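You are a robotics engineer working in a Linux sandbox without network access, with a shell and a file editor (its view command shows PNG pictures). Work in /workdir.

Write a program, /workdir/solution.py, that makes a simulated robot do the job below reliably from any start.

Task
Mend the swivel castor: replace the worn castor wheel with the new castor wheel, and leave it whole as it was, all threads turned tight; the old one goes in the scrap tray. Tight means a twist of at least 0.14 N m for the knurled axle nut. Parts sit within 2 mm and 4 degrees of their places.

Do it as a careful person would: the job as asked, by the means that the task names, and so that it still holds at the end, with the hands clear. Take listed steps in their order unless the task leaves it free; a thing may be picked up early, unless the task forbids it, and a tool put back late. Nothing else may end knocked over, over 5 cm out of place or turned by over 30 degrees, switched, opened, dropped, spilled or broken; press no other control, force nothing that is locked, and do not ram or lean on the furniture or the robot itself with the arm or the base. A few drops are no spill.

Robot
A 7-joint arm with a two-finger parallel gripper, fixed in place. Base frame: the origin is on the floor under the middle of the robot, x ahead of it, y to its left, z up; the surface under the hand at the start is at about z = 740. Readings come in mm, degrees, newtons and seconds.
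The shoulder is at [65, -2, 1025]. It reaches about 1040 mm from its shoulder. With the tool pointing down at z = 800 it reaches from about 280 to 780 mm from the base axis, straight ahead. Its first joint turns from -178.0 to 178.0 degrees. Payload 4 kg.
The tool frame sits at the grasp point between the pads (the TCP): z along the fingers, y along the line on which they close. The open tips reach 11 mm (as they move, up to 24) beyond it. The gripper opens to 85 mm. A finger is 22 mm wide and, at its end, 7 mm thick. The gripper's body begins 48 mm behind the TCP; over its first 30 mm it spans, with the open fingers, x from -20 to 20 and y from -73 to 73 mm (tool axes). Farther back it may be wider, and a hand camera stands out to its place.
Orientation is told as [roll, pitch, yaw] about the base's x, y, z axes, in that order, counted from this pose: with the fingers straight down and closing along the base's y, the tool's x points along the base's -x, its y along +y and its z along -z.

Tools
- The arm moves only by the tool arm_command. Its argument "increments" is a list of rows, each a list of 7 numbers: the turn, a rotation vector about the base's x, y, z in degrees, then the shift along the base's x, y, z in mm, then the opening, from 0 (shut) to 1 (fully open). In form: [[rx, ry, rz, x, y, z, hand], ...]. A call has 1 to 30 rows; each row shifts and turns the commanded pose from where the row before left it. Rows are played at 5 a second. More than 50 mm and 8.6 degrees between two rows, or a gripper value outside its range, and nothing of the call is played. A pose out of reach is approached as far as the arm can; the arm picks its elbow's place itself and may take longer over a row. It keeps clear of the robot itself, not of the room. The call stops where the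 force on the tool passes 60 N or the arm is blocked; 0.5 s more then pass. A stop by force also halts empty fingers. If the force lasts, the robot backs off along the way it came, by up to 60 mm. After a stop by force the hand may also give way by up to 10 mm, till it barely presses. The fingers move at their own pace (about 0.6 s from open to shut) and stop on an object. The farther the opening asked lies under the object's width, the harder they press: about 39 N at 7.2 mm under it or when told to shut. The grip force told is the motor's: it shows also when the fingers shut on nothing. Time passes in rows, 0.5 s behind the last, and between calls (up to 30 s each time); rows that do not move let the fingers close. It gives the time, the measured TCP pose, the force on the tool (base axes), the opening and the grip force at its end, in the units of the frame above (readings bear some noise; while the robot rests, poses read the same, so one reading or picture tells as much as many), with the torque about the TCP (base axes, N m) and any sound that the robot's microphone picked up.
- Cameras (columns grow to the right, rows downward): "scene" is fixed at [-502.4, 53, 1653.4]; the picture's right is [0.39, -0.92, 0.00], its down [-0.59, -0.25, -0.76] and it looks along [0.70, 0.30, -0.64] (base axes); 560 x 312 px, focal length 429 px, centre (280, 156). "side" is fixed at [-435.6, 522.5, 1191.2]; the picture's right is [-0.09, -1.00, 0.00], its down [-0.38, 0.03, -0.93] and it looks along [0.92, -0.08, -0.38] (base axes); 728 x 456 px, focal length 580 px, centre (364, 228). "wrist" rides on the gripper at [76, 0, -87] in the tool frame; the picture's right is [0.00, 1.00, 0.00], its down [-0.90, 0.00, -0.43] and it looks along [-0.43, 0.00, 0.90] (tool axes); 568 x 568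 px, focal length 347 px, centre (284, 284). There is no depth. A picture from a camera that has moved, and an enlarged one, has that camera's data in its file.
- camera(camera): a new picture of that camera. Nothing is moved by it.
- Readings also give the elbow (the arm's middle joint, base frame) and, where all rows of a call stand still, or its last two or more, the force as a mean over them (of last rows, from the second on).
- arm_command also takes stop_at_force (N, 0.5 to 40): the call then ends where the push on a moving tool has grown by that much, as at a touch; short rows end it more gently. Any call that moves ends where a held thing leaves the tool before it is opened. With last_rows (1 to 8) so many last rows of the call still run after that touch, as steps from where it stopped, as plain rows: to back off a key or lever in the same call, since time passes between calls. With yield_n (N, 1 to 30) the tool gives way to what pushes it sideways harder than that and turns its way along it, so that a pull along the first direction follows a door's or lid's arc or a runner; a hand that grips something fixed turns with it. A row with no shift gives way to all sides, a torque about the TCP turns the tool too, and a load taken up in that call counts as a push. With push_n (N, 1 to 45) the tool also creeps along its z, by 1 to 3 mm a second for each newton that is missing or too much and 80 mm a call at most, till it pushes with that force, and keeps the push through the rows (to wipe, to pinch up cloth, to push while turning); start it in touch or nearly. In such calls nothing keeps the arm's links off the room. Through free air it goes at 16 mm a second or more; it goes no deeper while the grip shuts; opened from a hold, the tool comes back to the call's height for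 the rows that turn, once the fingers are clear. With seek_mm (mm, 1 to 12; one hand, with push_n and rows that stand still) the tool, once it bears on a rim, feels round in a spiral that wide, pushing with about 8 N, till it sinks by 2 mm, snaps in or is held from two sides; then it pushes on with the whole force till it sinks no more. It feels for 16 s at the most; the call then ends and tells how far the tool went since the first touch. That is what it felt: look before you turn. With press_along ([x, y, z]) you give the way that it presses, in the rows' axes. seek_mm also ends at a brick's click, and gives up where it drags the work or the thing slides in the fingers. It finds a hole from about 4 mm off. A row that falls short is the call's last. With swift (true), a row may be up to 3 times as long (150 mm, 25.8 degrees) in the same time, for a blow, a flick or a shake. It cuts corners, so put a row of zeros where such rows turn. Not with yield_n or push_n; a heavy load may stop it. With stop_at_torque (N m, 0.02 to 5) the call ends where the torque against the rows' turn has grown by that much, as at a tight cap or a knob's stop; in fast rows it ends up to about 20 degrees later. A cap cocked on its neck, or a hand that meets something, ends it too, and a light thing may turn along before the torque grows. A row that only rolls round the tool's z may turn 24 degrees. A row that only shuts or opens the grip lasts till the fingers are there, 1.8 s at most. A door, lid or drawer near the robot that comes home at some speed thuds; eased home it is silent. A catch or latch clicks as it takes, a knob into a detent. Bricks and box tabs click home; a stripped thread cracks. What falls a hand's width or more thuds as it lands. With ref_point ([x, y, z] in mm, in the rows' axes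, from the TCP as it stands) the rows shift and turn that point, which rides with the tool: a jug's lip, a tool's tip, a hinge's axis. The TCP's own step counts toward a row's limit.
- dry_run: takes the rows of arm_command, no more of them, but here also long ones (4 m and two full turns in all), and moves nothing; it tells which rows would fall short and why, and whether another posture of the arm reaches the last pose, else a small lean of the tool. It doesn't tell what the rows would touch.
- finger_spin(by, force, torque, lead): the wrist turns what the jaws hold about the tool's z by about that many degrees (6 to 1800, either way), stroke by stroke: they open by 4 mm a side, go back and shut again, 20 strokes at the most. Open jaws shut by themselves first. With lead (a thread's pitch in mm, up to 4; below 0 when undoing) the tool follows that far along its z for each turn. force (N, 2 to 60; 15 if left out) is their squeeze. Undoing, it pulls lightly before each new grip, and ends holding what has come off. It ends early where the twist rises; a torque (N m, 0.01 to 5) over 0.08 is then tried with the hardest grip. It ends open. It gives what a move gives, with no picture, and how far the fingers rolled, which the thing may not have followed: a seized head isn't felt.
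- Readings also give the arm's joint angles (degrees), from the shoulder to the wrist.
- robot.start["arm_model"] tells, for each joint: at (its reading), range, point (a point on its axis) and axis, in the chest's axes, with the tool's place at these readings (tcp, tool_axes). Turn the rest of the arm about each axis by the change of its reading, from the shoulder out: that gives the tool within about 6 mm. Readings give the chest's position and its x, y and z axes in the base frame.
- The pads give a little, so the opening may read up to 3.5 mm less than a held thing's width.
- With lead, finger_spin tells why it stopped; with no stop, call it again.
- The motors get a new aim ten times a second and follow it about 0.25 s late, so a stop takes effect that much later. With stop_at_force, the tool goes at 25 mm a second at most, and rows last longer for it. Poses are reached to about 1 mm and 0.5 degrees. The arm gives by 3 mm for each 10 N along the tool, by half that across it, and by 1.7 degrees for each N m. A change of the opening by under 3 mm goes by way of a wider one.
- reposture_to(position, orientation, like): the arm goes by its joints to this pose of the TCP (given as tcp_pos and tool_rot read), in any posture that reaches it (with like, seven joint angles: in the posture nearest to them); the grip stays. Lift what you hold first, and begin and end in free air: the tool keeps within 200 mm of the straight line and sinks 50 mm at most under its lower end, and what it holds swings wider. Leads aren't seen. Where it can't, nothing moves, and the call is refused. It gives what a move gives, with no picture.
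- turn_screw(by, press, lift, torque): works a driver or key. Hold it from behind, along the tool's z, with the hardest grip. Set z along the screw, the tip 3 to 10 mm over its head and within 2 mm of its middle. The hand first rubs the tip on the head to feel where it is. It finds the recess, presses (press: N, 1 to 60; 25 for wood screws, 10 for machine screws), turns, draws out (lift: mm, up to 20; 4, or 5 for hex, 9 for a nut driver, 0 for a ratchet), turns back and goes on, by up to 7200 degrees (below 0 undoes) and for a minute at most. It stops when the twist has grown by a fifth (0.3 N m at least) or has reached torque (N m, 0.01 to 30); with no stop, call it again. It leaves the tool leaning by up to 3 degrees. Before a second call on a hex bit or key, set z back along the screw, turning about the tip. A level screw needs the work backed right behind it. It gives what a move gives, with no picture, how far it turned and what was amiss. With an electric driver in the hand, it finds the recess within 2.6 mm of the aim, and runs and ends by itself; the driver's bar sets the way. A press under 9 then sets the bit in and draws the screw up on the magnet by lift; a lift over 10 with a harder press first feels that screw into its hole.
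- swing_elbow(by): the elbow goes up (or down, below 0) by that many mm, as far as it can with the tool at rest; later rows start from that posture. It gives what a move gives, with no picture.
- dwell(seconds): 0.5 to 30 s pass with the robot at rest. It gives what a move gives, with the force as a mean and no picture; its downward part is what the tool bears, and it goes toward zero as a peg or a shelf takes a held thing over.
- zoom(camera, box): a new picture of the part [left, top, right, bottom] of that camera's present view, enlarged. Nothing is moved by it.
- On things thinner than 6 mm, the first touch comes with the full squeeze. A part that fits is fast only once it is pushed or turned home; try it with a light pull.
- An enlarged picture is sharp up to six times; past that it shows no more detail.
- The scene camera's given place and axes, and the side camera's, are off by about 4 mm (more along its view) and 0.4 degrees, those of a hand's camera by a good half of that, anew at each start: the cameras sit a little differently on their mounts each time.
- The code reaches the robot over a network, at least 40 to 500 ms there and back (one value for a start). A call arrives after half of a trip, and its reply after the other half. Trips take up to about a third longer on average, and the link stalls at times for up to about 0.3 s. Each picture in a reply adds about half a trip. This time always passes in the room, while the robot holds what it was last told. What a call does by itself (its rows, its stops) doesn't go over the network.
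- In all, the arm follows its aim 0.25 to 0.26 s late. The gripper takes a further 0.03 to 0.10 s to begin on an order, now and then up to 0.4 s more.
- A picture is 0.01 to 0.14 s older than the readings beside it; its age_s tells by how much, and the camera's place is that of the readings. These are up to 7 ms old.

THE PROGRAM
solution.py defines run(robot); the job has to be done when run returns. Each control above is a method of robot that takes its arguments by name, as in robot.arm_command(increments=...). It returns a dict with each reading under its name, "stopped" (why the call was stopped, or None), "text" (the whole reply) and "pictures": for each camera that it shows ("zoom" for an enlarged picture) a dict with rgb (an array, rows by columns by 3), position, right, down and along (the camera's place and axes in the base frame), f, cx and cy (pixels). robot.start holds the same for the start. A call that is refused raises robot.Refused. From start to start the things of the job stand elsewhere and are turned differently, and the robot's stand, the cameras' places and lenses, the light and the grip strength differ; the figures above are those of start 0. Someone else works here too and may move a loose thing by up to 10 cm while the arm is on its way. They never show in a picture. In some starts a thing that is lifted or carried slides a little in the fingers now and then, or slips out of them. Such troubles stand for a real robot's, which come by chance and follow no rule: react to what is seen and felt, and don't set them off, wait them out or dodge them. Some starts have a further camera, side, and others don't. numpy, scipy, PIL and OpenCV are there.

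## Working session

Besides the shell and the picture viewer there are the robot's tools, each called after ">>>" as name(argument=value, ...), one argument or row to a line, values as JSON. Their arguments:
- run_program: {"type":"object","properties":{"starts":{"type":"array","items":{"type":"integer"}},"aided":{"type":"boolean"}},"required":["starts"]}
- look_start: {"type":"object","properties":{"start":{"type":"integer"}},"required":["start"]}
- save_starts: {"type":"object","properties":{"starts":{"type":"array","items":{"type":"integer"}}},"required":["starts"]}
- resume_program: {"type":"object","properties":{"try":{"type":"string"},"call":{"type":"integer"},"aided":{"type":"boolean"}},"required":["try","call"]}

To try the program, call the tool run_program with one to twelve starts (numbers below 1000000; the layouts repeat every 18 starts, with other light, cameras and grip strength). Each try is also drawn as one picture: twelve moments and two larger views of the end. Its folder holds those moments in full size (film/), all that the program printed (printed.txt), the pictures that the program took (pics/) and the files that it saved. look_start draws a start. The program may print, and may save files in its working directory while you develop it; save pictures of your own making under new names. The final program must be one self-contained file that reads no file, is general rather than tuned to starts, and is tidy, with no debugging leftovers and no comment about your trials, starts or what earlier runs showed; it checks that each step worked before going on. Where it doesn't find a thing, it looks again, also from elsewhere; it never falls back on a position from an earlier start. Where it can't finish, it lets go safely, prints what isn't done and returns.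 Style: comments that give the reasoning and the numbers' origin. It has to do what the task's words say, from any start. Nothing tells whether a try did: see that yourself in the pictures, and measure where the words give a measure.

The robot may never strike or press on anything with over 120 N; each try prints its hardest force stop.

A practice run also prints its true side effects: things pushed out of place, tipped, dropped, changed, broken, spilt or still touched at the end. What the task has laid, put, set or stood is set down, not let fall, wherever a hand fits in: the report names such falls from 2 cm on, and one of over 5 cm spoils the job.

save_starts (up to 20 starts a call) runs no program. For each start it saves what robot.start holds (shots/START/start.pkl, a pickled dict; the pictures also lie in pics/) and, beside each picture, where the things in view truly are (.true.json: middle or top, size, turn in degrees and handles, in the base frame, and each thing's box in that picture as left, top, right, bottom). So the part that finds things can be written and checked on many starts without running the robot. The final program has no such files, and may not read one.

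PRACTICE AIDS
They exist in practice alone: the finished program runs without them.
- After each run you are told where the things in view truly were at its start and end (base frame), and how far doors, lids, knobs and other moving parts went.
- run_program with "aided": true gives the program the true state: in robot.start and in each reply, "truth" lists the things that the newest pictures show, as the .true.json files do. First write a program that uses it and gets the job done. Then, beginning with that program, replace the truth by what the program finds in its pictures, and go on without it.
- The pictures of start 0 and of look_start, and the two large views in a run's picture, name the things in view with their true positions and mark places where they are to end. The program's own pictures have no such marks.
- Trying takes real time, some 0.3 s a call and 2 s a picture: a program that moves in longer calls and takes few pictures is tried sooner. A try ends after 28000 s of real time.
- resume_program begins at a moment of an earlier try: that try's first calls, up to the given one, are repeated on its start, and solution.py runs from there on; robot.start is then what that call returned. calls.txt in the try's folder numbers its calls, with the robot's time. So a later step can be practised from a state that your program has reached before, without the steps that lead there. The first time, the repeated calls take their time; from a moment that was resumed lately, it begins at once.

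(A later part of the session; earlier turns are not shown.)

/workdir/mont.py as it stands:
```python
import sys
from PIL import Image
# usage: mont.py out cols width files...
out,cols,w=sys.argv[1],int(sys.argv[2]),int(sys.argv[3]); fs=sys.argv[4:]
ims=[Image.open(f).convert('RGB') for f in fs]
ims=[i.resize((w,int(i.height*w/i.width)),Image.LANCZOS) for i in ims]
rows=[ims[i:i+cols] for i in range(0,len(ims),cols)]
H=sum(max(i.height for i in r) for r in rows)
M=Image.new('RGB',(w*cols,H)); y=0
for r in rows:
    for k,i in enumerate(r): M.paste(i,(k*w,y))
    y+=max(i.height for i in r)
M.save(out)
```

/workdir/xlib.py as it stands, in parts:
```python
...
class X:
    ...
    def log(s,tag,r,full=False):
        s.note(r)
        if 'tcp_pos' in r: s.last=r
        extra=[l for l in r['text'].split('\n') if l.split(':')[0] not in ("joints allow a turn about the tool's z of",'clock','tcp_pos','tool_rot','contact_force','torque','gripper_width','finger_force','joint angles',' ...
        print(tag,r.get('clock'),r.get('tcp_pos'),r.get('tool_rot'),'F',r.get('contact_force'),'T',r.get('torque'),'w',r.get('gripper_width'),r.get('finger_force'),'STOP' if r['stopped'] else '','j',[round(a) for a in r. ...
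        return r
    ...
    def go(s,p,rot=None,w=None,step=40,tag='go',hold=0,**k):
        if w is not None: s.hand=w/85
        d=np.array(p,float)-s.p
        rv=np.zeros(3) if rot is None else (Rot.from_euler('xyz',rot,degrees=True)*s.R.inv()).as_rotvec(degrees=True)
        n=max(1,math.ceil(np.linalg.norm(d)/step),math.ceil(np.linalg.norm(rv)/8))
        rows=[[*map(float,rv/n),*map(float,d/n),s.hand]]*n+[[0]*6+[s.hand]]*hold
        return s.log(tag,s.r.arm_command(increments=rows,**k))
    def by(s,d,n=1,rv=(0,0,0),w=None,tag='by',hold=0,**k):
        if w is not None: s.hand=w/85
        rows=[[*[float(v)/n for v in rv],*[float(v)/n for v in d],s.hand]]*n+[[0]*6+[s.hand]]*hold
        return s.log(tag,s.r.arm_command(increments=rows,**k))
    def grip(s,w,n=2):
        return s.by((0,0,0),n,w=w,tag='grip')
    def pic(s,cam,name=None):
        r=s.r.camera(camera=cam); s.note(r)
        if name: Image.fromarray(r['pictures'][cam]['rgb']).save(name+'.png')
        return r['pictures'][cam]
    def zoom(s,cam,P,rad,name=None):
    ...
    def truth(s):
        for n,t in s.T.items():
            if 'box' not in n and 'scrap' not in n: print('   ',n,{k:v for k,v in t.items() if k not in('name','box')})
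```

>>> resume_program(
  try="005_start4",
  call=80,
  aided=true,
)

```text
start 4: the program ran to its end; ended at 386 s after 44 calls; force stops 0; side effects: none; picture: runs/006_start4/film.png
truly, at the start (base frame, mm): new castor wheel middle [476.0, 232.0, 754.0], turned -83.0 degrees; thread guard middle [580.0, 50.0, 803.0], turned -90.0 degrees; hub cap middle [580.0, 50.0, 817.0], turned -90.0 degrees; worn castor wheel middle [580.0, 50.0, 783.0], turned -90.0 degrees; castor scrap top [561.0, -136.0, 744.0], turned -94.0 degrees; purple gift box middle [580.0, 405.0, 757.0], turned -90.0 degrees; scrap tray middle [561.0, -136.0, 756.0], turned -94.0 degrees
truly, at the end (base frame, mm): new castor wheel middle [476.0, 232.0, 754.0], turned -83.0 degrees; wheel bearing middle [580.0, 181.0, 747.0], turned -90.0 degrees; thread guard middle [451.0, 131.0, 745.0], turned -90.0 degrees; knurled axle nut middle [449.0, 50.0, 746.0], turned -105.0 degrees; hub cap middle [454.0, -19.0, 749.0], turned -90.0 degrees; worn castor wheel middle [561.0, -137.0, 758.0], turned -89.0 degrees; castor scrap top [561.0, -136.0, 744.0], turned -94.0 degrees; purple gift box middle [580.0, 405.0, 757.0], turned -90.0 degrees; scrap tray middle [561.0, -136.0, 756.0], turned -94.0 degrees; pink gift box middle [508.0, 605.0, 757.0], turned -90.0 degrees; castor leaflet middle [864.0, 106.0, 873.0], turned -89.0 degrees; teal gift box middle [702.0, 605.0, 757.0], turned -90.0 degrees
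j [-8, 45, -23, 88, 20, 52, 68] ['mean force: [-0.16, -0.17, -1.54]'] 
by 370.1 [577.9, 49.9, 883.4] [-0.1, 0.0, -90.2] F [0.3, 0.9, -1.2] T [-0.03, 0.02, 0.01] w 34.5 39.0  j [-9, 40, -25, 84, 18, 60, 70] ['mean force: [0.09, -0.32, -1.46]'] 
go 372.6 [562.0, -135.0, 889.4] [-0.1, 0.1, -90.2] F [0.6, -0.6, -2.2] T [0.01, 0.0, 0.01] w 34.5 38.8  j [-30, 40, -25, 84, 18, 61, 91]  
go 373.9 [560.6, -136.1, 800.7] [0.0, 0.0, -89.7] F [0.1, 0.9, -1.7] T [-0.02, 0.01, 0.04] w 34.5 39.3  j [-28, 46, -22, 89, 21, 48, 88]  
by 377.2 [561.2, -137.1, 788.3] [-0.1, 0.0, -89.8] F [0.5, 0.0, 0.6] T [0.02, 0.07, -0.01] w 34.5 38.2 STOP j [-28, 48, -22, 89, 22, 47, 88] ["stopped in row 13: the force on the tool changed by as much as was asked; the commanded pose now lies on the row's line, as far along as the tool got"] 
grip 378.6 [561.2, -137.1, 788.3] [-0.1, 0.0, -89.8] F [-0.1, -0.7, 0.8] T [0.02, -0.02, 0.05] w 50.2 0.0  j [-28, 48, -22, 89, 22, 47, 88] ['mean force: [-0.05, 0.01, 0.16]'] 
go 379.9 [561.2, -135.6, 891.1] [0.0, 0.0, -89.8] F [-1.3, -0.4, 0.5] T [0.04, -0.02, 0.0] w 50.2 0.0  j [-30, 39, -25, 84, 18, 61, 91]  
go 381.5 [581.0, 50.0, 859.0] [-0.1, -0.2, -90.0] F [0.0, -0.2, 0.4] T [0.0, 0.01, 0.01] w 52.5 0.1  j [-8, 42, -24, 85, 19, 57, 70]  
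go 384.1 [473.9, 232.0, 890.5] [0.1, -0.1, -90.0] F [0.2, -0.9, 0.2] T [0.0, -0.01, 0.01] w 52.5 0.0  j [13, 34, -25, 94, 17, 56, 46]  
go 385.2 [476.1, 230.5, 820.4] [0.0, 0.2, -90.0] F [-0.2, 0.5, -0.1] T [0.03, -0.02, -0.04] w 52.5 0.1  j [14, 40, -22, 98, 20, 46, 44]  
    new castor wheel {'centre': [476.0, 232.0, 754.0], 'size': [101.0, 101.0, 28.0], 'yaw': -83.0, 'tilt': 0, 'foot_top_z': [740.0, 768.0]}
    thread guard {'centre': [451.0, 131.0, 745.0], 'size': [72.0, 72.0, 10.0], 'yaw': -90.0, 'tilt': 0, 'foot_top_z': [740.0, 750.0]}
    knurled axle nut {'centre': [449.0, 50.0, 746.0], 'size': [23.0, 23.0, 12.0], 'yaw': -105.0, 'tilt': 0, 'foot_top_z': [740.0, 752.0]}
    hub cap {'centre': [454.0, -19.0, 749.0], 'size': [34.0, 34.0, 18.0], 'yaw': -90.0, 'tilt': 0, 'foot_top_z': [740.0, 757.0]}
    worn castor wheel {'centre': [561.0, -137.0, 758.0], 'size': [101.0, 101.0, 28.0], 'yaw': -89.0, 'tilt': 0, 'foot_top_z': [744.0, 772.0]}
    castor leaflet {'centre': [864.0, 106.0, 873.0], 'size': [420.0, 193.0, 265.0], 'yaw': -89.0, 'tilt': 0, 'foot_top_z': [740.0, 1005.0]}
    wheel bearing {'centre': [580.0, 181.0, 747.0], 'size': [26.0, 26.0, 13.0], 'yaw': -90.0, 'tilt': 0, 'foot_top_z': [740.0, 753.0]}
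```

```bash
cd /workdir; head -30 runs/006_start4/printed.txt | cut -c1-240; cd runs/006_start4; python3 ../../mont.py /tmp/a.png 5 400 w?.png s?.png; tail -1 calls.txt
```

```text
go 329.7 [581.4, 49.3, 824.5] [0.1, 0.0, -89.9] F [-1.1, 0.0, 0.2] T [0.0, 0.02, -0.04] w 42.1 0.0  j [-8, 45, -23, 87, 20, 52, 69] ['mean force: [0.17, -0.15, -0.09]'] 
grip 331.5 [580.4, 49.1, 823.3] [-0.1, 0.0, -89.9] F [-2.7, 0.2, 1.3] T [0.0, 0.05, -0.01] w 26.1 38.3  j [-8, 45, -23, 87, 20, 52, 69] ['mean force: [-1.88, -0.1, 0.94]'] 
by 332.8 [580.6, 49.2, 825.4] [0.0, 0.0, -89.9] F [-0.1, -0.1, 0.3] T [0.0, 0.04, -0.02] w 26.1 38.4  j [-8, 45, -23, 87, 20, 52, 69] ['mean force: [-0.65, -0.14, -0.39]'] 
by 334.0 [580.4, 49.6, 827.4] [0.0, 0.0, -89.9] F [-0.3, -0.4, -1.2] T [-0.01, 0.01, -0.04] w 26.1 39.2  j [-8, 44, -23, 87, 20, 52, 69] ['mean force: [-1.62, -0.77, -0.66]'] 
by 335.2 [580.5, 49.6, 828.5] [0.1, 0.0, -89.9] F [0.4, 0.5, -0.3] T [0.04, 0.01, 0.0] w 26.1 39.0  j [-8, 44, -23, 87, 20, 53, 69] ['mean force: [-0.09, -0.25, -0.33]'] 
by 336.5 [580.6, 49.5, 829.8] [-0.1, -0.1, -89.9] F [-1.4, -1.0, -1.6] T [-0.06, 0.02, -0.02] w 26.1 38.8  j [-8, 44, -23, 87, 20, 53, 69] ['mean force: [-1.63, -1.53, -0.75]'] 
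by 337.7 [580.7, 49.7, 831.5] [-0.1, -0.1, -89.9] F [-2.9, -1.7, -0.8] T [-0.02, 0.08, 0.02] w 26.1 38.3  j [-8, 44, -23, 87, 20, 53, 69] ['mean force: [-2.19, -1.93, -1.11]'] 
by 339.4 [580.9, 51.0, 881.5] [0.1, 0.1, -89.9] F [-0.7, 0.3, -0.7] T [0.02, 0.03, -0.04] w 26.1 38.7  j [-9, 40, -25, 84, 18, 60, 70]  
go 341.7 [580.2, 179.1, 890.1] [0.0, -0.1, -89.9] F [0.3, -0.3, -0.4] T [0.02, 0.0, -0.03] w 26.1 39.1  j [6, 43, -24, 77, 18, 64, 58]  
go 343.0 [581.3, 180.6, 782.6] [0.1, 0.0, -89.8] F [-0.8, -0.4, -0.7] T [0.0, -0.02, 0.04] w 26.1 39.3  j [7, 51, -21, 82, 22, 50, 55]  
by 346.1 [580.0, 179.7, 771.6] [0.1, 0.0, -89.9] F [0.0, 1.0, 1.3] T [0.01, -0.01, -0.05] w 26.1 39.1 STOP j [7, 52, -21, 83, 22, 49, 55] ["stopped in row 12: the force on the tool changed by as much as was asked; the commanded pose now lie
grip 347.5 [580.0, 179.7, 771.6] [0.1, 0.0, -89.9] F [0.3, 1.7, 0.6] T [0.0, 0.01, 0.01] w 41.7 0.0  j [7, 52, -21, 83, 22, 49, 55] ['mean force: [-0.33, 0.1, -0.14]'] 
go 349.5 [579.5, 178.6, 888.7] [0.0, 0.0, -89.9] F [0.2, 0.3, 0.0] T [-0.02, 0.01, 0.02] w 41.7 0.0  j [6, 43, -24, 77, 18, 64, 58]  
go 351.7 [580.6, 52.4, 861.8] [0.1, 0.0, -89.9] F [-0.5, 0.6, 0.8] T [-0.01, 0.0, -0.01] w 51.8 0.0  j [-8, 42, -24, 85, 19, 57, 70]  
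go 354.7 [579.0, 48.6, 824.5] [-0.1, 0.0, -90.2] F [0.2, -0.7, 0.3] T [0.0, 0.02, 0.01] w 50.1 0.0  j [-8, 45, -23, 88, 20, 52, 69] ['mean force: [0.02, 0.12, -0.02]'] 
by 358.1 [578.8, 49.9, 811.6] [-0.1, 0.0, -90.2] F [0.5, 0.2, 1.1] T [0.01, 0.0, 0.0] w 50.1 0.3 STOP j [-8, 46, -22, 88, 21, 50, 68] ["stopped in row 14: the force on the tool changed by as much as was asked; the commanded pose now lies on
by 359.4 [578.9, 50.0, 812.6] [-0.1, 0.0, -90.2] F [-0.2, 0.2, -0.2] T [-0.01, 0.01, 0.0] w 50.1 0.0  j [-8, 46, -22, 88, 21, 50, 68] ['mean force: [-0.25, 0.0, -0.02]'] 
grip 361.2 [579.1, 49.9, 813.1] [0.1, 0.0, -90.3] F [2.3, -0.8, 2.1] T [0.0, -0.05, -0.02] w 34.5 39.1  j [-8, 46, -22, 88, 21, 50, 68] ['mean force: [1.8, 0.1, 1.19]'] 
by 362.5 [579.1, 49.9, 813.3] [0.0, 0.0, -90.2] F [1.0, 0.2, -2.4] T [0.01, -0.05, 0.0] w 34.5 38.6  j [-8, 46, -22, 88, 21, 50, 68] ['mean force: [1.52, 0.11, -1.94]'] 
by 363.7 [579.2, 50.0, 816.1] [-0.1, 0.0, -90.2] F [0.2, -0.6, -1.7] T [-0.02, 0.01, 0.03] w 34.5 38.2  j [-8, 45, -22, 88, 20, 51, 68] ['mean force: [0.8, 0.02, -2.35]'] 
by 365.0 [579.0, 50.0, 818.9] [-0.1, 0.0, -90.2] F [-0.4, -0.1, -3.1] T [0.02, -0.04, 0.0] w 34.5 38.8  j [-8, 45, -23, 88, 20, 51, 68] ['mean force: [-0.1, 0.27, -1.64]'] 
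by 366.2 [579.1, 49.8, 820.3] [-0.1, 0.0, -90.2] F [0.0, 0.2, -2.2] T [0.0, 0.0, 0.03] w 34.5 38.8  j [-8, 45, -23, 88, 20, 51, 68] ['mean force: [0.33, 0.25, -1.38]'] 
by 367.5 [579.9, 49.0, 822.8] [-0.1, 0.0, -90.2] F [0.5, 0.4, -1.6] T [0.02, 0.0, -0.01] w 34.5 38.9  j [-8, 45, -23, 88, 20, 52, 68] ['mean force: [-0.16, -0.17, -1.54]'] 
by 370.1 [577.9, 49.9, 883.4] [-0.1, 0.0, -90.2] F [0.3, 0.9, -1.2] T [-0.03, 0.02, 0.01] w 34.5 39.0  j [-9, 40, -25, 84, 18, 60, 70] ['mean force: [0.09, -0.32, -1.46]'] 
go 372.6 [562.0, -135.0, 889.4] [-0.1, 0.1, -90.2] F [0.6, -0.6, -2.2] T [0.01, 0.0, 0.01] w 34.5 38.8  j [-30, 40, -25, 84, 18, 61, 91]  
go 373.9 [560.6, -136.1, 800.7] [0.0, 0.0, -89.7] F [0.1, 0.9, -1.7] T [-0.02, 0.01, 0.04] w 34.5 39.3  j [-28, 46, -22, 89, 21, 48, 88]  
by 377.2 [561.2, -137.1, 788.3] [-0.1, 0.0, -89.8] F [0.5, 0.0, 0.6] T [0.02, 0.07, -0.01] w 34.5 38.2 STOP j [-28, 48, -22, 89, 22, 47, 88] ["stopped in row 13: the force on the tool changed by as much as was asked; the commanded pose now 
grip 378.6 [561.2, -137.1, 788.3] [-0.1, 0.0, -89.8] F [-0.1, -0.7, 0.8] T [0.02, -0.02, 0.05] w 50.2 0.0  j [-28, 48, -22, 89, 22, 47, 88] ['mean force: [-0.05, 0.01, 0.16]'] 
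go 379.9 [561.2, -135.6, 891.1] [0.0, 0.0, -89.8] F [-1.3, -0.4, 0.5] T [0.04, -0.02, 0.0] w 50.2 0.0  j [-30, 39, -25, 84, 18, 61, 91]  
go 381.5 [581.0, 50.0, 859.0] [-0.1, -0.2, -90.0] F [0.0, -0.2, 0.4] T [0.0, 0.01, 0.01] w 52.5 0.1  j [-8, 42, -24, 85, 19, 57, 70]  
124 386.1 s camera
```

View /tmp/a.png

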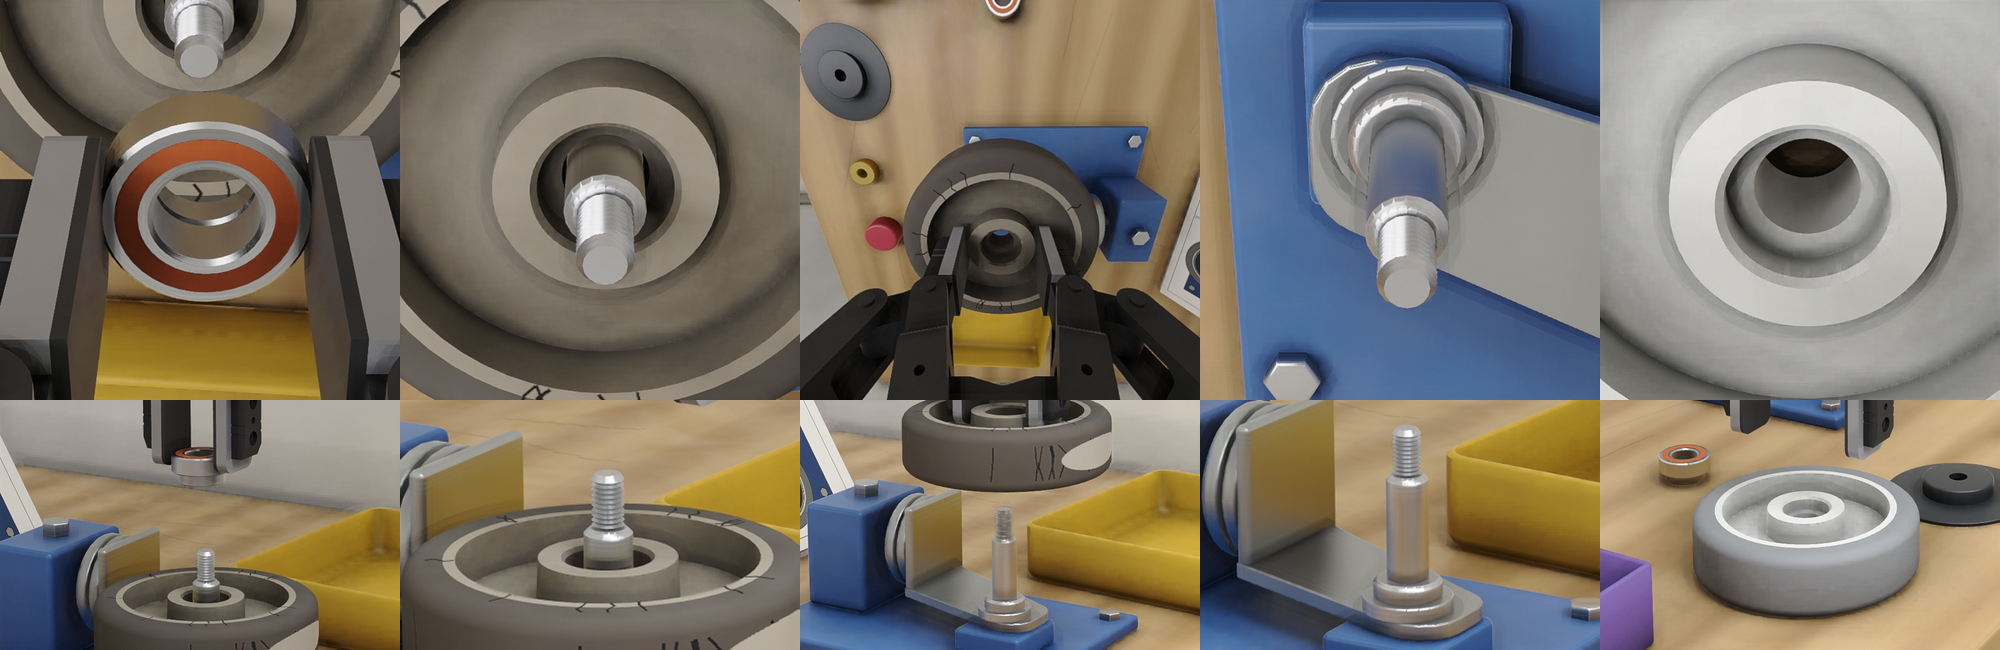

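```bash
cd /workdir; cat >> xlib.py <<'E'
    def fine(s,p,rot,tol=0.3,n=6):
        for i in range(n):
            if np.linalg.norm((s.p-p)[:2])<tol and abs(s.p[2]-p[2])<0.7: break
            s.go(p,rot,hold=1,tag='fine')
E
cat > e5.py <<'E'
def run(robot):
    x=X(robot)
    cx,cy=580,50; R=[0,0,-90]
    def pick(px,py,z,w,touch=False):
        x.go([px,py,max(x.p[2],z+40)],R,w=w)
        x.go([px,py,z+15],R)
        x.fine([px,py,z+15],R,0.5)
        if touch:
            x.by([0,0,-25],12,stop_at_force=4)
            x.by([0,0,2],hold=1)
        else:
            x.go([px,py,z],R,hold=1); x.fine([px,py,z],R,0.4)
        x.grip(0,3)
        off=np.array([px,py])-x.p[:2]; off[0]=0
        x.go([px,py,890],R)
        return off
    def put(off,z,dz,f=5):
        p=[cx-off[0],cy-off[1]]
        x.go([*p,890],R); x.go([*p,z],R); x.fine([*p,z],R)
        x.by([0,0,-dz],int(dz/3),stop_at_force=f)
    def free(w):
        x.grip(w,3); x.by([0,0,70],3)
    off=pick(476,232,784,44,True)
    put(off,868,62)
    x.by([0,0,0],5,push_n=10)
    free(44); x.go([cx,cy,890],R)
    x.zoom('side',[cx,cy,800],35,'s1')
    off=pick(580,180.6,772,42)
    put(off,855,38)
    x.by([0,0,0],5,push_n=10)
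    x.by([0,0,0],5,push_n=25)
    free(40)
    x.zoom('side',[cx,cy,800],35,'s2')
    off=pick(451,131,769,50)
    put(off,852,32)
    x.by([0,0,0],5,push_n=10)
    free(50)
    x.zoom('side',[cx,cy,800],35,'s3')
    off=pick(449.3,49.8,767,40)
    put(off,850,12,3)
    x.zoom('side',[cx,cy,810],35,'s4')
    x.pic('scene')
    x.truth()
E
sed -i "s/,'j',\[round(a) for a in r.get('joint angles',\[\])\],/,/" xlib.py
cat xlib.py e5.py > solution.py
```

```text
(no output)
```

>>> resume_program(
  try="006_start4",
  call=124,
  aided=true,
)

```text
start 4: the program ran to its end; ended at 507 s after 99 calls; force stops 1, the hardest at 65 N; side effects: castor guard is still touched; castor nut is still touched; picture: runs/007_start4/film.png
truly, at the start (base frame, mm): new castor wheel middle [476.0, 232.0, 754.0], turned -83.0 degrees; thread guard middle [580.0, 50.0, 803.0], turned -90.0 degrees; hub cap middle [580.0, 50.0, 817.0], turned -90.0 degrees; worn castor wheel middle [580.0, 50.0, 783.0], turned -90.0 degrees; castor scrap top [561.0, -136.0, 744.0], turned -94.0 degrees; purple gift box middle [580.0, 405.0, 757.0], turned -90.0 degrees; scrap tray middle [561.0, -136.0, 756.0], turned -94.0 degrees
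truly, at the end (base frame, mm): new castor wheel middle [581.0, 50.0, 811.0], turned -76.0 degrees; wheel bearing middle [581.0, 51.0, 826.0], turned -89.0 degrees; thread guard middle [582.0, 51.0, 831.0], turned -89.0 degrees; knurled axle nut middle [583.0, 50.0, 842.0], turned -105.0 degrees; hub cap middle [454.0, -19.0, 749.0], turned -90.0 degrees; worn castor wheel middle [580.0, 51.0, 783.0], turned -89.0 degrees; castor scrap top [561.0, -136.0, 744.0], turned -94.0 degrees; scrap tray middle [561.0, -136.0, 756.0], turned -94.0 degrees; castor leaflet middle [864.0, 106.0, 873.0], turned -89.0 degrees; purple gift box middle [580.0, 405.0, 757.0], turned -90.0 degrees
.2, -0.2, -90.1] F [-1.1, -0.3, 0.0] T [0.0, 0.02, 0.02] w 22.2 38.9   
go 498.4 [578.2, 49.1, 887.7] [0.0, -0.2, -90.1] F [-0.1, -0.8, 0.2] T [0.05, 0.01, 0.0] w 22.2 38.4   
go 499.2 [580.0, 48.3, 859.5] [0.1, -0.2, -90.1] F [-4.7, -1.1, 16.3] T [-0.02, 0.15, 0.0] w 22.4 39.2   
fine 500.3 [580.4, 48.3, 859.7] [0.0, -0.1, -90.2] F [-9.2, -1.5, 32.7] T [-0.03, 0.38, 0.03] w 22.4 39.0   
fine 501.3 [581.1, 48.8, 859.7] [0.0, -0.1, -89.7] F [-12.6, -4.8, 48.8] T [-0.09, 0.62, 0.0] w 22.4 38.9   
fine 502.4 [583.1, 48.5, 859.7] [0.1, -0.1, -89.7] F [-1.4, -0.4, 5.8] T [0.0, 0.09, -0.02] w 22.4 38.8 STOP ['stops so far: 1, the hardest at 65 N', 'stopped in row 2: the force on the tool passed its limit at 65 N (the readings are from after the stop); the commanded pose is now the measured one'] 
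fine 503.4 [582.7, 48.8, 859.6] [0.6, -0.3, -89.8] F [-1.2, -2.9, 18.0] T [-0.01, 0.21, 0.04] w 22.4 38.7  ['stops so far: 1, the hardest at 65 N'] 
fine 504.5 [582.8, 48.5, 859.5] [0.5, 0.1, -90.4] F [-1.0, -4.1, 33.2] T [-0.03, 0.22, 0.03] w 22.4 38.5  ['stops so far: 1, the hardest at 65 N'] 
fine 505.6 [582.8, 48.6, 859.4] [0.7, 0.0, -90.2] F [-0.3, -4.1, 48.8] T [-0.01, 0.3, -0.04] w 22.4 39.3  ['stops so far: 1, the hardest at 65 N'] 
by 506.7 [583.0, 49.0, 859.8] [0.6, -0.1, -90.1] F [-2.5, -0.8, 5.3] T [0.0, 0.12, 0.02] w 22.4 39.0 STOP ['stops so far: 1, the hardest at 65 N', "stopped in row 2: the force on the tool changed by as much as was asked; the commanded pose now lies on the row's line, as far along as the tool got"] 
    new castor wheel {'centre': [581.0, 50.0, 811.0], 'size': [101.0, 101.0, 28.0], 'yaw': -76.0, 'tilt': 0, 'foot_top_z': [797.0, 825.0]}
    wheel bearing {'centre': [581.0, 51.0, 826.0], 'size': [26.0, 26.0, 13.0], 'yaw': -89.0, 'tilt': 0, 'foot_top_z': [820.0, 833.0]}
    thread guard {'centre': [582.0, 51.0, 831.0], 'size': [72.0, 72.0, 10.0], 'yaw': -89.0, 'tilt': 0, 'foot_top_z': [826.0, 836.0]}
    knurled axle nut {'centre': [583.0, 50.0, 842.0], 'size': [23.0, 23.0, 12.0], 'yaw': -105.0, 'tilt': 0, 'foot_top_z': [836.0, 848.0]}
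    hub cap {'centre': [454.0, -19.0, 749.0], 'size': [34.0, 34.0, 18.0], 'yaw': -90.0, 'tilt': 0, 'foot_top_z': [740.0, 757.0]}
    worn castor wheel {'centre': [580.0, 51.0, 783.0], 'size': [101.0, 101.0, 28.0], 'yaw': -89.0, 'tilt': 0, 'foot_top_z': [769.0, 797.0]}
    castor leaflet {'centre': [864.0, 106.0, 873.0], 'size': [420.0, 193.0, 265.0], 'yaw': -89.0, 'tilt': 0, 'foot_top_z': [740.0, 1005.0]}
```

```bash
cd /workdir; grep -v '^   ' runs/007_start4/printed.txt | sed -e 's/ T \[[^]]*\]//' -e 's/ F \[[^]]*\]//' -e 's/the force on the tool changed.*got//' | cut -c1-200; cd runs/007_start4; tail -1 calls.txt
```

```text
go 388.8 [476.7, 231.9, 823.9] [0.1, -0.1, -90.0] w 44.5 0.0   
go 390.4 [475.3, 233.4, 800.2] [-0.2, 0.2, -90.0] w 44.5 0.0   
fine 391.5 [476.2, 231.4, 799.2] [0.1, -0.1, -90.0] w 44.5 0.1   
fine 392.5 [477.0, 232.1, 799.0] [0.1, -0.1, -90.0] w 44.5 0.0   
fine 393.6 [475.6, 232.2, 797.9] [-0.2, 0.3, -90.0] w 44.5 0.0   
fine 394.9 [477.2, 232.3, 799.1] [0.2, -0.1, -90.0] w 44.5 0.1   
fine 395.9 [475.4, 232.2, 799.0] [0.2, -0.1, -90.0] w 44.5 0.0   
fine 396.9 [475.6, 232.2, 799.0] [-0.6, -0.1, -90.0] w 44.5 0.1   
by 400.0 [476.0, 232.2, 778.9] [-0.5, -0.1, -90.0] w 44.5 0.0 STOP ["stopped in row 12: "] 
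by 401.1 [476.0, 232.3, 781.5] [-0.5, -0.1, -90.0] w 44.5 0.0   
grip 402.5 [475.9, 232.4, 781.4] [-0.5, -0.1, -90.0] w 34.3 38.9  ['mean force: [0.07, -0.01, 0.21]'] 
go 403.9 [474.2, 232.5, 891.2] [-0.1, 0.2, -90.0] w 33.5 37.1   
go 405.8 [581.3, 49.3, 887.6] [0.2, 0.1, -89.9] w 33.5 36.5   
go 406.6 [580.9, 50.4, 869.5] [0.4, 0.0, -90.0] w 33.5 36.2   
fine 407.6 [579.0, 50.1, 867.7] [-0.5, -0.1, -89.9] w 33.5 36.1   
fine 408.7 [580.5, 51.1, 868.8] [0.3, -0.1, -90.0] w 33.5 36.2   
fine 409.7 [580.3, 51.1, 867.9] [0.2, -0.1, -90.0] w 33.5 35.4   
fine 410.8 [579.8, 49.5, 867.4] [-0.1, 0.3, -90.5] w 33.5 35.9   
fine 411.9 [579.5, 50.6, 867.6] [-0.5, -0.1, -90.0] w 33.5 36.2   
fine 412.9 [579.5, 50.7, 868.1] [0.2, -0.1, -90.0] w 33.5 36.3   
by 415.9 [580.6, 50.6, 838.6] [0.1, -0.1, -90.0] w 33.5 36.3 STOP ["stopped in row 12: "] 
by 417.6 [580.9, 50.6, 838.5] [-0.1, -0.1, -90.0] w 33.5 36.5  ['mean force: [-1.76, -0.38, 6.92]'] 
grip 419.5 [580.8, 50.7, 838.5] [-0.1, -0.1, -90.0] w 44.0 0.1  ['mean force: [0.06, -0.11, -0.05]'] 
by 420.7 [580.9, 50.1, 902.2] [0.5, -0.1, -89.9] w 44.0 0.1   
go 421.6 [580.4, 50.5, 890.1] [-0.2, -0.1, -89.9] w 44.0 0.1   
go 423.6 [578.9, 180.8, 889.7] [0.1, 0.0, -90.1] w 42.5 0.2   
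go 424.9 [581.8, 180.8, 785.8] [0.1, 0.1, -90.0] w 42.5 0.1   
fine 425.9 [579.4, 179.8, 788.1] [0.1, 0.2, -90.1] w 42.5 0.0   
fine 427.0 [579.3, 180.9, 787.4] [-0.3, -0.2, -89.5] w 42.5 0.0   
fine 428.1 [579.8, 181.0, 787.8] [0.2, 0.2, -90.1] w 42.5 0.1   
fine 429.1 [580.3, 180.2, 787.0] [-0.2, -0.2, -90.1] w 42.5 0.2   
go 430.2 [580.5, 180.8, 771.4] [0.0, 0.1, -90.2] w 42.5 0.1   
fine 431.3 [579.9, 180.2, 771.7] [0.0, 0.2, -89.6] w 42.5 0.0   
fine 432.3 [579.9, 180.6, 773.1] [0.4, -0.2, -90.2] w 42.5 0.1   
fine 433.4 [579.9, 180.9, 771.8] [-0.4, -0.2, -90.1] w 42.5 0.1   
grip 435.0 [579.9, 180.8, 771.8] [-0.3, -0.2, -90.2] w 26.0 38.4  ['mean force: [0.09, -0.07, -0.04]'] 
go 436.3 [578.5, 181.1, 890.4] [-0.1, 0.1, -90.1] w 26.0 38.6   
go 437.7 [580.9, 50.5, 887.6] [0.0, 0.1, -89.6] w 26.0 39.2   
go 438.6 [580.1, 49.8, 855.1] [0.1, 0.0, -90.1] w 26.0 38.6   
fine 439.6 [580.0, 49.6, 855.3] [0.1, 0.0, -90.1] w 26.0 38.8   
fine 440.7 [580.0, 49.6, 855.3] [0.1, 0.0, -90.1] w 26.0 39.1   
fine 441.7 [580.1, 50.8, 855.6] [-0.3, -0.3, -89.6] w 26.0 38.9   
fine 442.8 [579.2, 50.5, 855.9] [0.1, 0.0, -90.2] w 26.0 39.0   
fine 443.8 [581.0, 50.4, 854.5] [0.1, 0.0, -90.2] w 26.0 39.0   
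fine 444.9 [579.6, 49.6, 855.7] [-0.3, 0.4, -90.1] w 26.0 39.1   
by 446.1 [579.6, 49.7, 855.7] [-0.2, 0.3, -89.9] w 26.0 39.0 STOP ["stopped in row 3: "] 
by 447.7 [580.0, 49.7, 855.6] [-0.3, 0.2, -89.9] w 26.0 38.6  ['mean force: [-2.61, -0.31, 8.81]'] 
by 449.3 [581.4, 49.9, 848.7] [-0.1, 0.2, -89.9] w 26.0 38.6  ['mean force: [-4.22, -0.84, 18.12]'] 
grip 451.7 [581.4, 49.8, 848.9] [-0.2, 0.3, -89.9] w 39.5 0.1  ['mean force: [-0.29, 0.0, 0.08]'] 
by 452.9 [579.9, 49.7, 903.3] [-0.1, 0.3, -89.9] w 39.5 0.0   
go 454.9 [451.6, 132.2, 903.0] [0.0, 0.1, -90.0] w 49.6 0.1   
go 456.2 [449.7, 129.0, 783.2] [-0.2, -0.2, -89.9] w 49.6 0.1   
fine 457.3 [452.5, 130.9, 784.6] [0.3, 0.1, -90.0] w 49.6 0.0   
fine 458.4 [450.4, 131.2, 784.5] [0.0, -0.2, -90.0] w 49.6 0.0   
fine 459.4 [451.2, 130.7, 783.8] [-0.4, 0.1, -90.0] w 49.6 0.1   
go 460.5 [450.1, 130.8, 769.1] [0.3, 0.1, -90.0] w 49.6 0.2   
fine 461.6 [451.8, 131.6, 769.4] [0.0, -0.2, -90.0] w 49.6 0.0   
fine 462.6 [450.8, 131.0, 769.5] [0.0, -0.2, -90.0] w 49.6 0.0   
grip 464.0 [450.4, 130.9, 769.6] [0.0, 0.4, -89.9] w 34.8 38.7  ['mean force: [0.09, -0.21, 0.07]'] 
go 465.5 [452.0, 130.3, 890.2] [0.0, -0.3, -90.3] w 34.8 38.5   
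go 467.7 [579.3, 51.2, 890.9] [0.0, 0.0, -89.6] w 34.8 38.7   
go 468.6 [581.5, 49.7, 855.3] [0.1, 0.0, -90.2] w 34.8 38.4   
fine 469.6 [581.4, 49.7, 855.3] [0.2, 0.0, -90.2] w 34.8 38.6   
fine 470.7 [581.3, 49.8, 855.2] [0.2, 0.0, -89.8] w 34.8 39.0   
fine 471.7 [581.2, 49.8, 855.1] [0.4, 0.0, -90.2] w 34.8 38.6   
fine 472.8 [581.3, 49.8, 855.1] [0.3, 0.0, -90.0] w 34.8 38.9   
fine 473.8 [581.1, 49.9, 855.0] [0.6, -0.1, -90.0] w 34.8 39.2   
fine 474.8 [581.2, 49.9, 854.9] [0.4, -0.1, -90.0] w 34.8 38.7   
by 476.0 [581.7, 50.1, 854.8] [0.5, -0.1, -90.1] w 34.8 39.2 STOP ["stopped in row 2: "] 
by 477.6 [581.7, 50.1, 854.8] [0.5, -0.1, -90.1] w 34.8 39.0  ['mean force: [-2.6, -0.41, 8.76]'] 
grip 479.5 [581.7, 50.2, 854.7] [0.5, -0.1, -90.1] w 49.5 0.0  ['mean force: [0.03, -0.1, 0.08]'] 
by 481.5 [581.8, 48.9, 917.3] [0.5, -0.1, -90.1] w 49.5 0.0   
go 483.5 [448.4, 52.3, 919.9] [0.3, 0.2, -90.1] w 39.6 0.0   
go 485.1 [450.2, 49.2, 780.9] [-0.5, -0.2, -89.7] w 39.6 0.0   
fine 486.1 [449.4, 49.9, 782.3] [0.0, 0.1, -90.2] w 39.6 0.0   
go 487.2 [448.5, 48.7, 766.2] [0.1, -0.2, -90.2] w 39.6 0.1   
fine 488.3 [450.1, 49.9, 767.3] [-0.2, 0.1, -89.7] w 39.6 0.1   
fine 489.3 [449.1, 49.3, 767.6] [0.2, -0.2, -90.1] w 39.6 0.0   
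fine 490.4 [448.7, 49.9, 766.3] [-0.2, 0.1, -90.2] w 39.6 0.1   
fine 491.6 [450.1, 50.3, 766.6] [0.2, -0.2, -89.7] w 39.6 0.2   
fine 492.7 [448.9, 50.0, 766.7] [-0.2, 0.1, -90.2] w 39.6 0.1   
fine 493.7 [449.9, 49.1, 767.7] [-0.1, 0.1, -90.2] w 39.6 0.0   
grip 495.2 [449.7, 49.1, 767.6] [0.2, 0.5, -89.7] w 22.2 38.8  ['mean force: [-0.05, 0.0, 0.29]'] 
go 496.8 [451.1, 50.2, 890.3] [0.2, -0.2, -90.1] w 22.2 38.9   
go 498.4 [578.2, 49.1, 887.7] [0.0, -0.2, -90.1] w 22.2 38.4   
go 499.2 [580.0, 48.3, 859.5] [0.1, -0.2, -90.1] w 22.4 39.2   
fine 500.3 [580.4, 48.3, 859.7] [0.0, -0.1, -90.2] w 22.4 39.0   
fine 501.3 [581.1, 48.8, 859.7] [0.0, -0.1, -89.7] w 22.4 38.9   
fine 502.4 [583.1, 48.5, 859.7] [0.1, -0.1, -89.7] w 22.4 38.8 STOP ['stops so far: 1, the hardest at 65 N', 'stopped in row 2: the force on the tool passed its limit at 65 N (the readings are from af
fine 503.4 [582.7, 48.8, 859.6] [0.6, -0.3, -89.8] w 22.4 38.7  ['stops so far: 1, the hardest at 65 N'] 
fine 504.5 [582.8, 48.5, 859.5] [0.5, 0.1, -90.4] w 22.4 38.5  ['stops so far: 1, the hardest at 65 N'] 
fine 505.6 [582.8, 48.6, 859.4] [0.7, 0.0, -90.2] w 22.4 39.3  ['stops so far: 1, the hardest at 65 N'] 
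by 506.7 [583.0, 49.0, 859.8] [0.6, -0.1, -90.1] w 22.4 39.0 STOP ['stops so far: 1, the hardest at 65 N', "stopped in row 2: "] 
223 507.2 s camera
```

View /workdir/runs/007_start4/film.png

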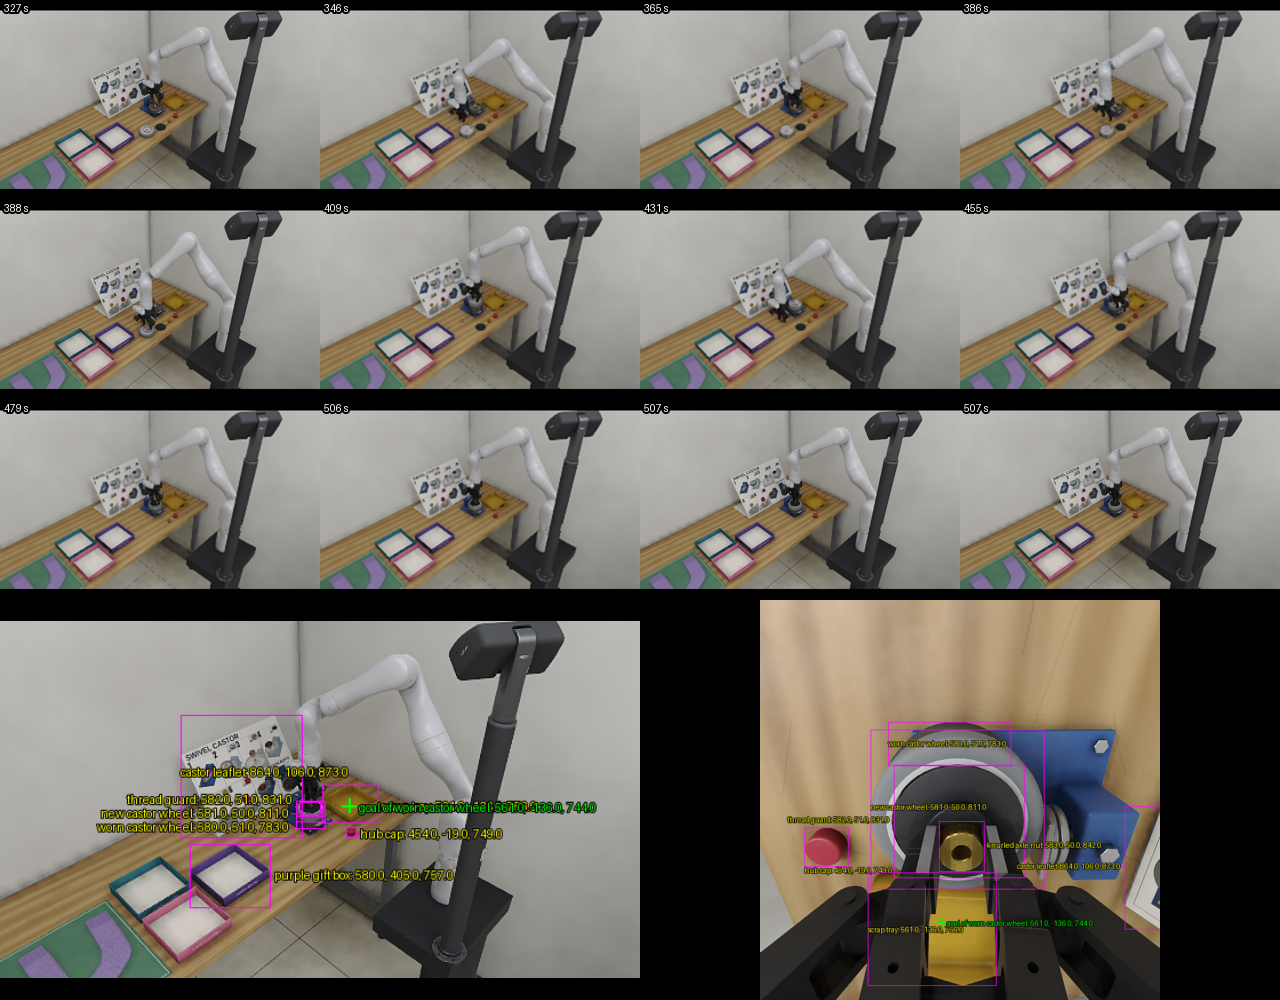

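```bash
cd /workdir; ls runs/007_start4 runs/007_start4/film; diff <(head -124 runs/007_start4/calls.txt) runs/006_start4/calls.txt | head -20; sed -n 98,126p runs/007_start4/calls.txt | tr '\n' ';'
```

```text
runs/007_start4:
calls.txt
film
film.png
pics
printed.txt
s1.png
s2.png
s3.png
s4.png
solution.py

runs/007_start4/film:
00_327s.png
01_346s.png
02_365s.png
03_386s.png
04_388s.png
05_409s.png
06_431s.png
07_455s.png
08_479s.png
09_506s.png
10_507s.png
11_507s.png
109,124c109,124
< 109 369.7 s arm_command
< 110 369.8 s zoom
< 111 370.2 s camera
< 112 372.1 s arm_command
< 113 373.4 s arm_command
< 114 378.0 s arm_command
< 115 379.6 s arm_command
< 116 381.7 s arm_command
< 117 383.3 s arm_command
< 118 383.4 s zoom
< 119 383.8 s zoom
< 120 385.9 s arm_command
< 121 387.0 s arm_command
< 122 387.1 s zoom
< 123 387.5 s zoom
< 124 387.9 s camera
---
> 109 370.1 s arm_command
> 110 370.3 s zoom
98 351.9 s zoom;99 352.2 s zoom;100 354.7 s arm_command;101 358.1 s arm_command;102 359.4 s arm_command;103 361.2 s arm_command;104 362.5 s arm_command;105 363.7 s arm_command;106 365.0 s arm_command;107 366.2 s arm_command;108 367.5 s arm_command;109 369.7 s arm_command;110 369.8 s zoom;111 370.2 s camera;112 372.1 s arm_command;113 373.4 s arm_command;114 378.0 s arm_command;115 379.6 s arm_command;116 381.7 s arm_command;117 383.3 s arm_command;118 383.4 s zoom;119 383.8 s zoom;120 385.9 s arm_command;121 387.0 s arm_command;122 387.1 s zoom;123 387.5 s zoom;124 387.9 s camera;125 388.8 s arm_command;126 390.4 s arm_command;
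```

```bash
cd /workdir; cat > e6.py <<'E'
def run(robot):
    print(robot.start['text'])
    x=X(robot)
    x.grip(50)
    r=x.go([500,50,930],[0,0,-90])
    cmd=x.p.copy()
    def t(tag,d,n=1,hold=0,rep=6,**k):
        nonlocal cmd
        out=[]
        for i in range(rep):
            dd=np.array(d,float)*(1 if i%2==0 else -1)
            r=robot.arm_command(increments=[[0,0,0,*map(float,dd/n),x.hand]]*n+[[0]*6+[x.hand]]*hold,**k)
            cmd+=dd
            out.append(np.r_[np.array(r['tcp_pos'])-cmd,r['tool_rot'][:2]])
        print(tag,' '.join('('+' '.join('%.1f'%v for v in o)+')' for o in out))
    t('zero',[0,0,0])
    t('z.01',[0,0,.01])
    t('z.1',[0,0,.1])
    t('x.3',[.3,0,0])
    t('z1',[0,0,1])
    t('z1h',[0,0,1],1,3)
    t('z10',[0,0,10])
    t('z10/10',[0,0,10],10)
    t('z40',[0,0,40])
    t('z40h',[0,0,40],1,3)
    t('z40/20',[0,0,40],20)
    t('z10f',[0,0,10],4,stop_at_force=5)
    t('z1f',[0,0,1],1,stop_at_force=5)
    t('z10y',[0,0,10],4,yield_n=3)
    t('x.3y',[.3,0,0],1,yield_n=3)
E
cat xlib.py e6.py > solution.py
```

```text
(no output)
```

>>> resume_program(
  try="007_start4",
  call=109,
  aided=true,
)

```text
start 4: the program ran to its end; ended at 499 s after 92 calls; force stops 1, the hardest at 74 N; side effects: none; picture: runs/008_start4/film.png
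truly, at the start (base frame, mm): new castor wheel middle [476.0, 232.0, 754.0], turned -83.0 degrees; thread guard middle [580.0, 50.0, 803.0], turned -90.0 degrees; hub cap middle [580.0, 50.0, 817.0], turned -90.0 degrees; worn castor wheel middle [580.0, 50.0, 783.0], turned -90.0 degrees; castor scrap top [561.0, -136.0, 744.0], turned -94.0 degrees; purple gift box middle [580.0, 405.0, 757.0], turned -90.0 degrees; scrap tray middle [561.0, -136.0, 756.0], turned -94.0 degrees
truly, at the end (base frame, mm): new castor wheel middle [476.0, 232.0, 754.0], turned -83.0 degrees; wheel bearing middle [580.0, 50.0, 798.0], turned -96.0 degrees; thread guard middle [451.0, 131.0, 745.0], turned -90.0 degrees; knurled axle nut middle [449.0, 50.0, 746.0], turned -105.0 degrees; hub cap middle [454.0, -19.0, 749.0], turned -90.0 degrees; worn castor wheel middle [580.0, 50.0, 783.0], turned -90.0 degrees; castor scrap top [561.0, -136.0, 744.0], turned -94.0 degrees; scrap tray middle [561.0, -136.0, 756.0], turned -94.0 degrees; castor leaflet middle [864.0, 106.0, 873.0], turned -89.0 degrees; purple gift box middle [580.0, 405.0, 757.0], turned -90.0 degrees
ps so far: 2, the hardest at 74 N'] 
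go 371.4 [500.3, 52.2, 932.5] [0.0, 0.0, -90.1] F [-0.1, 0.5, -0.6] T [-0.04, 0.0, 0.01] w 50.5 0.0  ['stops so far: 2, the hardest at 74 N'] 
zero (0.5 -0.5 -0.2 -0.1 0.1) (0.5 -0.5 -0.2 -0.1 0.1) (0.5 -0.5 -0.2 -0.1 0.1) (0.5 -0.5 -0.2 -0.1 0.1) (0.5 -0.5 -0.2 -0.1 0.1) (0.5 -0.5 -0.2 -0.1 0.1)
z.01 (0.5 -0.5 -0.2 -0.1 0.1) (0.5 -0.5 -0.2 -0.1 0.1) (0.5 -0.5 -0.2 -0.1 0.1) (0.5 -0.5 -0.2 -0.1 0.1) (0.5 -0.5 -0.2 -0.1 0.1) (0.5 -0.5 -0.2 -0.1 0.1)
z.1 (1.3 -1.6 -0.5 -0.1 0.1) (1.3 -1.2 -1.5 -0.1 0.1) (1.4 -1.2 -1.4 -0.1 0.1) (0.4 -2.1 -2.1 -0.1 0.1) (0.5 -2.0 -2.1 -0.1 0.1) (0.5 -2.0 -2.0 -0.1 0.1)
x.3 (0.2 -2.0 -2.0 -0.1 0.1) (0.5 -2.0 -2.0 -0.1 0.1) (0.2 -2.0 -2.0 -0.1 0.1) (0.5 -2.0 -2.0 -0.1 0.1) (0.2 -2.0 -2.0 -0.1 0.1) (0.5 -2.0 -2.0 -0.1 0.1)
z1 (0.5 -2.2 -2.1 -0.1 0.1) (0.6 -2.2 -2.3 -0.1 0.1) (0.6 -2.2 -3.2 -0.1 0.1) (0.6 -2.2 -2.2 -0.1 0.1) (0.6 -2.2 -3.2 -0.1 0.1) (1.2 -2.9 -3.3 -0.1 0.1)
z1h (1.2 -2.8 -3.1 -0.1 0.1) (0.4 -2.2 -3.2 -0.1 0.1) (0.6 -2.3 -3.4 -0.1 0.1) (1.2 -1.5 -2.2 -0.1 0.1) (1.3 -1.5 -3.1 -0.1 0.1) (0.5 -2.1 -2.0 -0.1 0.1)
z10 (0.8 -2.0 -1.9 0.0 0.2) (0.4 -2.6 -3.5 -0.2 0.1) (1.3 -1.7 -2.6 -0.1 0.1) (0.7 -2.5 -2.7 -0.2 0.1) (1.0 -1.9 -2.6 -0.1 0.1) (1.2 -2.2 -3.2 -0.2 0.1)
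z10/10 (0.9 -2.2 -3.4 -0.1 0.1) (0.5 -1.7 -3.1 -0.1 0.1) (0.6 -1.8 -2.9 -0.1 0.1) (0.3 -2.3 -2.9 -0.1 0.1) (0.7 -2.3 -2.4 -0.1 0.1) (0.3 -2.4 -3.0 -0.1 0.1)
z40 (1.5 -2.4 -2.2 -0.1 0.1) (1.0 -4.1 -2.6 -0.1 0.1) (0.8 -3.9 -1.6 0.0 0.1) (0.2 -4.5 -2.5 -0.2 0.1) (1.5 -4.1 -2.1 0.0 0.1) (0.6 -3.7 -3.8 -0.2 0.1)
z40h (0.5 -4.5 -3.5 -0.1 0.1) (1.4 -3.9 -2.9 -0.1 0.1) (0.4 -3.2 -3.3 -0.1 0.1) (0.4 -3.6 -2.4 -0.1 0.1) (0.4 -4.6 -3.4 -0.1 0.1) (0.4 -4.6 -2.8 -0.1 0.1)
z40/20 (0.6 -2.7 -3.1 -0.1 0.1) (1.3 -2.1 -3.5 -0.2 0.1) (1.6 -2.0 -2.6 0.0 0.1) (1.0 -2.7 -2.9 -0.2 0.1) (0.8 -2.2 -2.9 -0.1 0.1) (0.6 -2.3 -3.6 -0.1 0.1)
z10f (0.5 -2.4 -3.2 0.0 0.2) (-0.4 -3.2 -3.3 -0.1 0.1) (0.5 -2.4 -2.9 -0.1 0.1) (0.1 -2.7 -3.4 -0.2 0.1) (0.2 -2.5 -2.8 -0.1 0.1) (0.6 -1.8 -3.2 -0.2 0.1)
z1f (0.6 -2.0 -2.9 -0.1 0.1) (0.7 -1.9 -2.9 -0.1 0.1) (0.6 -2.2 -2.7 -0.1 0.1) (0.3 -2.4 -3.4 -0.1 0.1) (0.3 -2.0 -3.1 -0.1 0.1) (0.6 -2.4 -3.0 -0.1 0.1)
z10y (0.5 -1.8 -3.4 -0.1 0.1) (-0.3 -2.7 -3.4 -0.2 0.1) (0.1 -2.4 -2.8 -0.1 0.1) (-0.1 -2.7 -3.2 -0.1 0.1) (0.5 -2.3 -3.1 -0.1 0.1) (-0.6 -2.4 -3.6 -0.1 0.1)
x.3y (0.7 -2.5 -3.1 -0.1 0.1) (0.5 -2.4 -2.8 -0.1 0.1) (0.1 -2.4 -3.0 -0.1 0.1) (0.4 -2.5 -3.0 -0.1 0.1) (0.2 -2.4 -3.0 -0.1 0.1) (0.5 -2.4 -3.0 -0.1 0.1)
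```

```bash
cd /workdir; head -18 runs/008_start4/printed.txt
```

```text
clock: 368.5
tcp_pos: [580.8, -70.6, 935.2]
tool_rot: [-3.3, -17.7, -86.0]
contact_force: [-0.4, 0.3, -0.4]
mean force: [0.08, -0.14, -0.03]
torque: [0.04, -0.01, 0.0]
gripper_width: 0.0
finger_force: 31.2
joint angles: [-9.0, 38.0, -20.2, 78.6, 31.2, 72.7, 74.3]
elbow: [313.0, -43.9, 1357.9]
joints allow a turn about the tool's z of: [320.0, -120.0]
chest position: [0.0, -0.0, 1024.6]
chest axes: [[1.0, 0.0, 0.0], [0.0, 1.0, 0.0], [0.0, 0.0, 1.0]]
stops so far: 2, the hardest at 74 N
grip 369.9 [580.7, -70.6, 935.1] [-3.3, -17.7, -86.0] F [-1.1, 0.0, 0.2] T [0.0, 0.02, -0.04] w 50.5 0.0  ['mean force: [0.11, -0.17, 0.06]', 'stops so far: 2, the hardest at 74 N'] 
go 371.4 [500.3, 52.2, 932.5] [0.0, 0.0, -90.1] F [-0.1, 0.5, -0.6] T [-0.04, 0.0, 0.01] w 50.5 0.0  ['stops so far: 2, the hardest at 74 N'] 
zero (0.5 -0.5 -0.2 -0.1 0.1) (0.5 -0.5 -0.2 -0.1 0.1) (0.5 -0.5 -0.2 -0.1 0.1) (0.5 -0.5 -0.2 -0.1 0.1) (0.5 -0.5 -0.2 -0.1 0.1) (0.5 -0.5 -0.2 -0.1 0.1)
z.01 (0.5 -0.5 -0.2 -0.1 0.1) (0.5 -0.5 -0.2 -0.1 0.1) (0.5 -0.5 -0.2 -0.1 0.1) (0.5 -0.5 -0.2 -0.1 0.1) (0.5 -0.5 -0.2 -0.1 0.1) (0.5 -0.5 -0.2 -0.1 0.1)
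```

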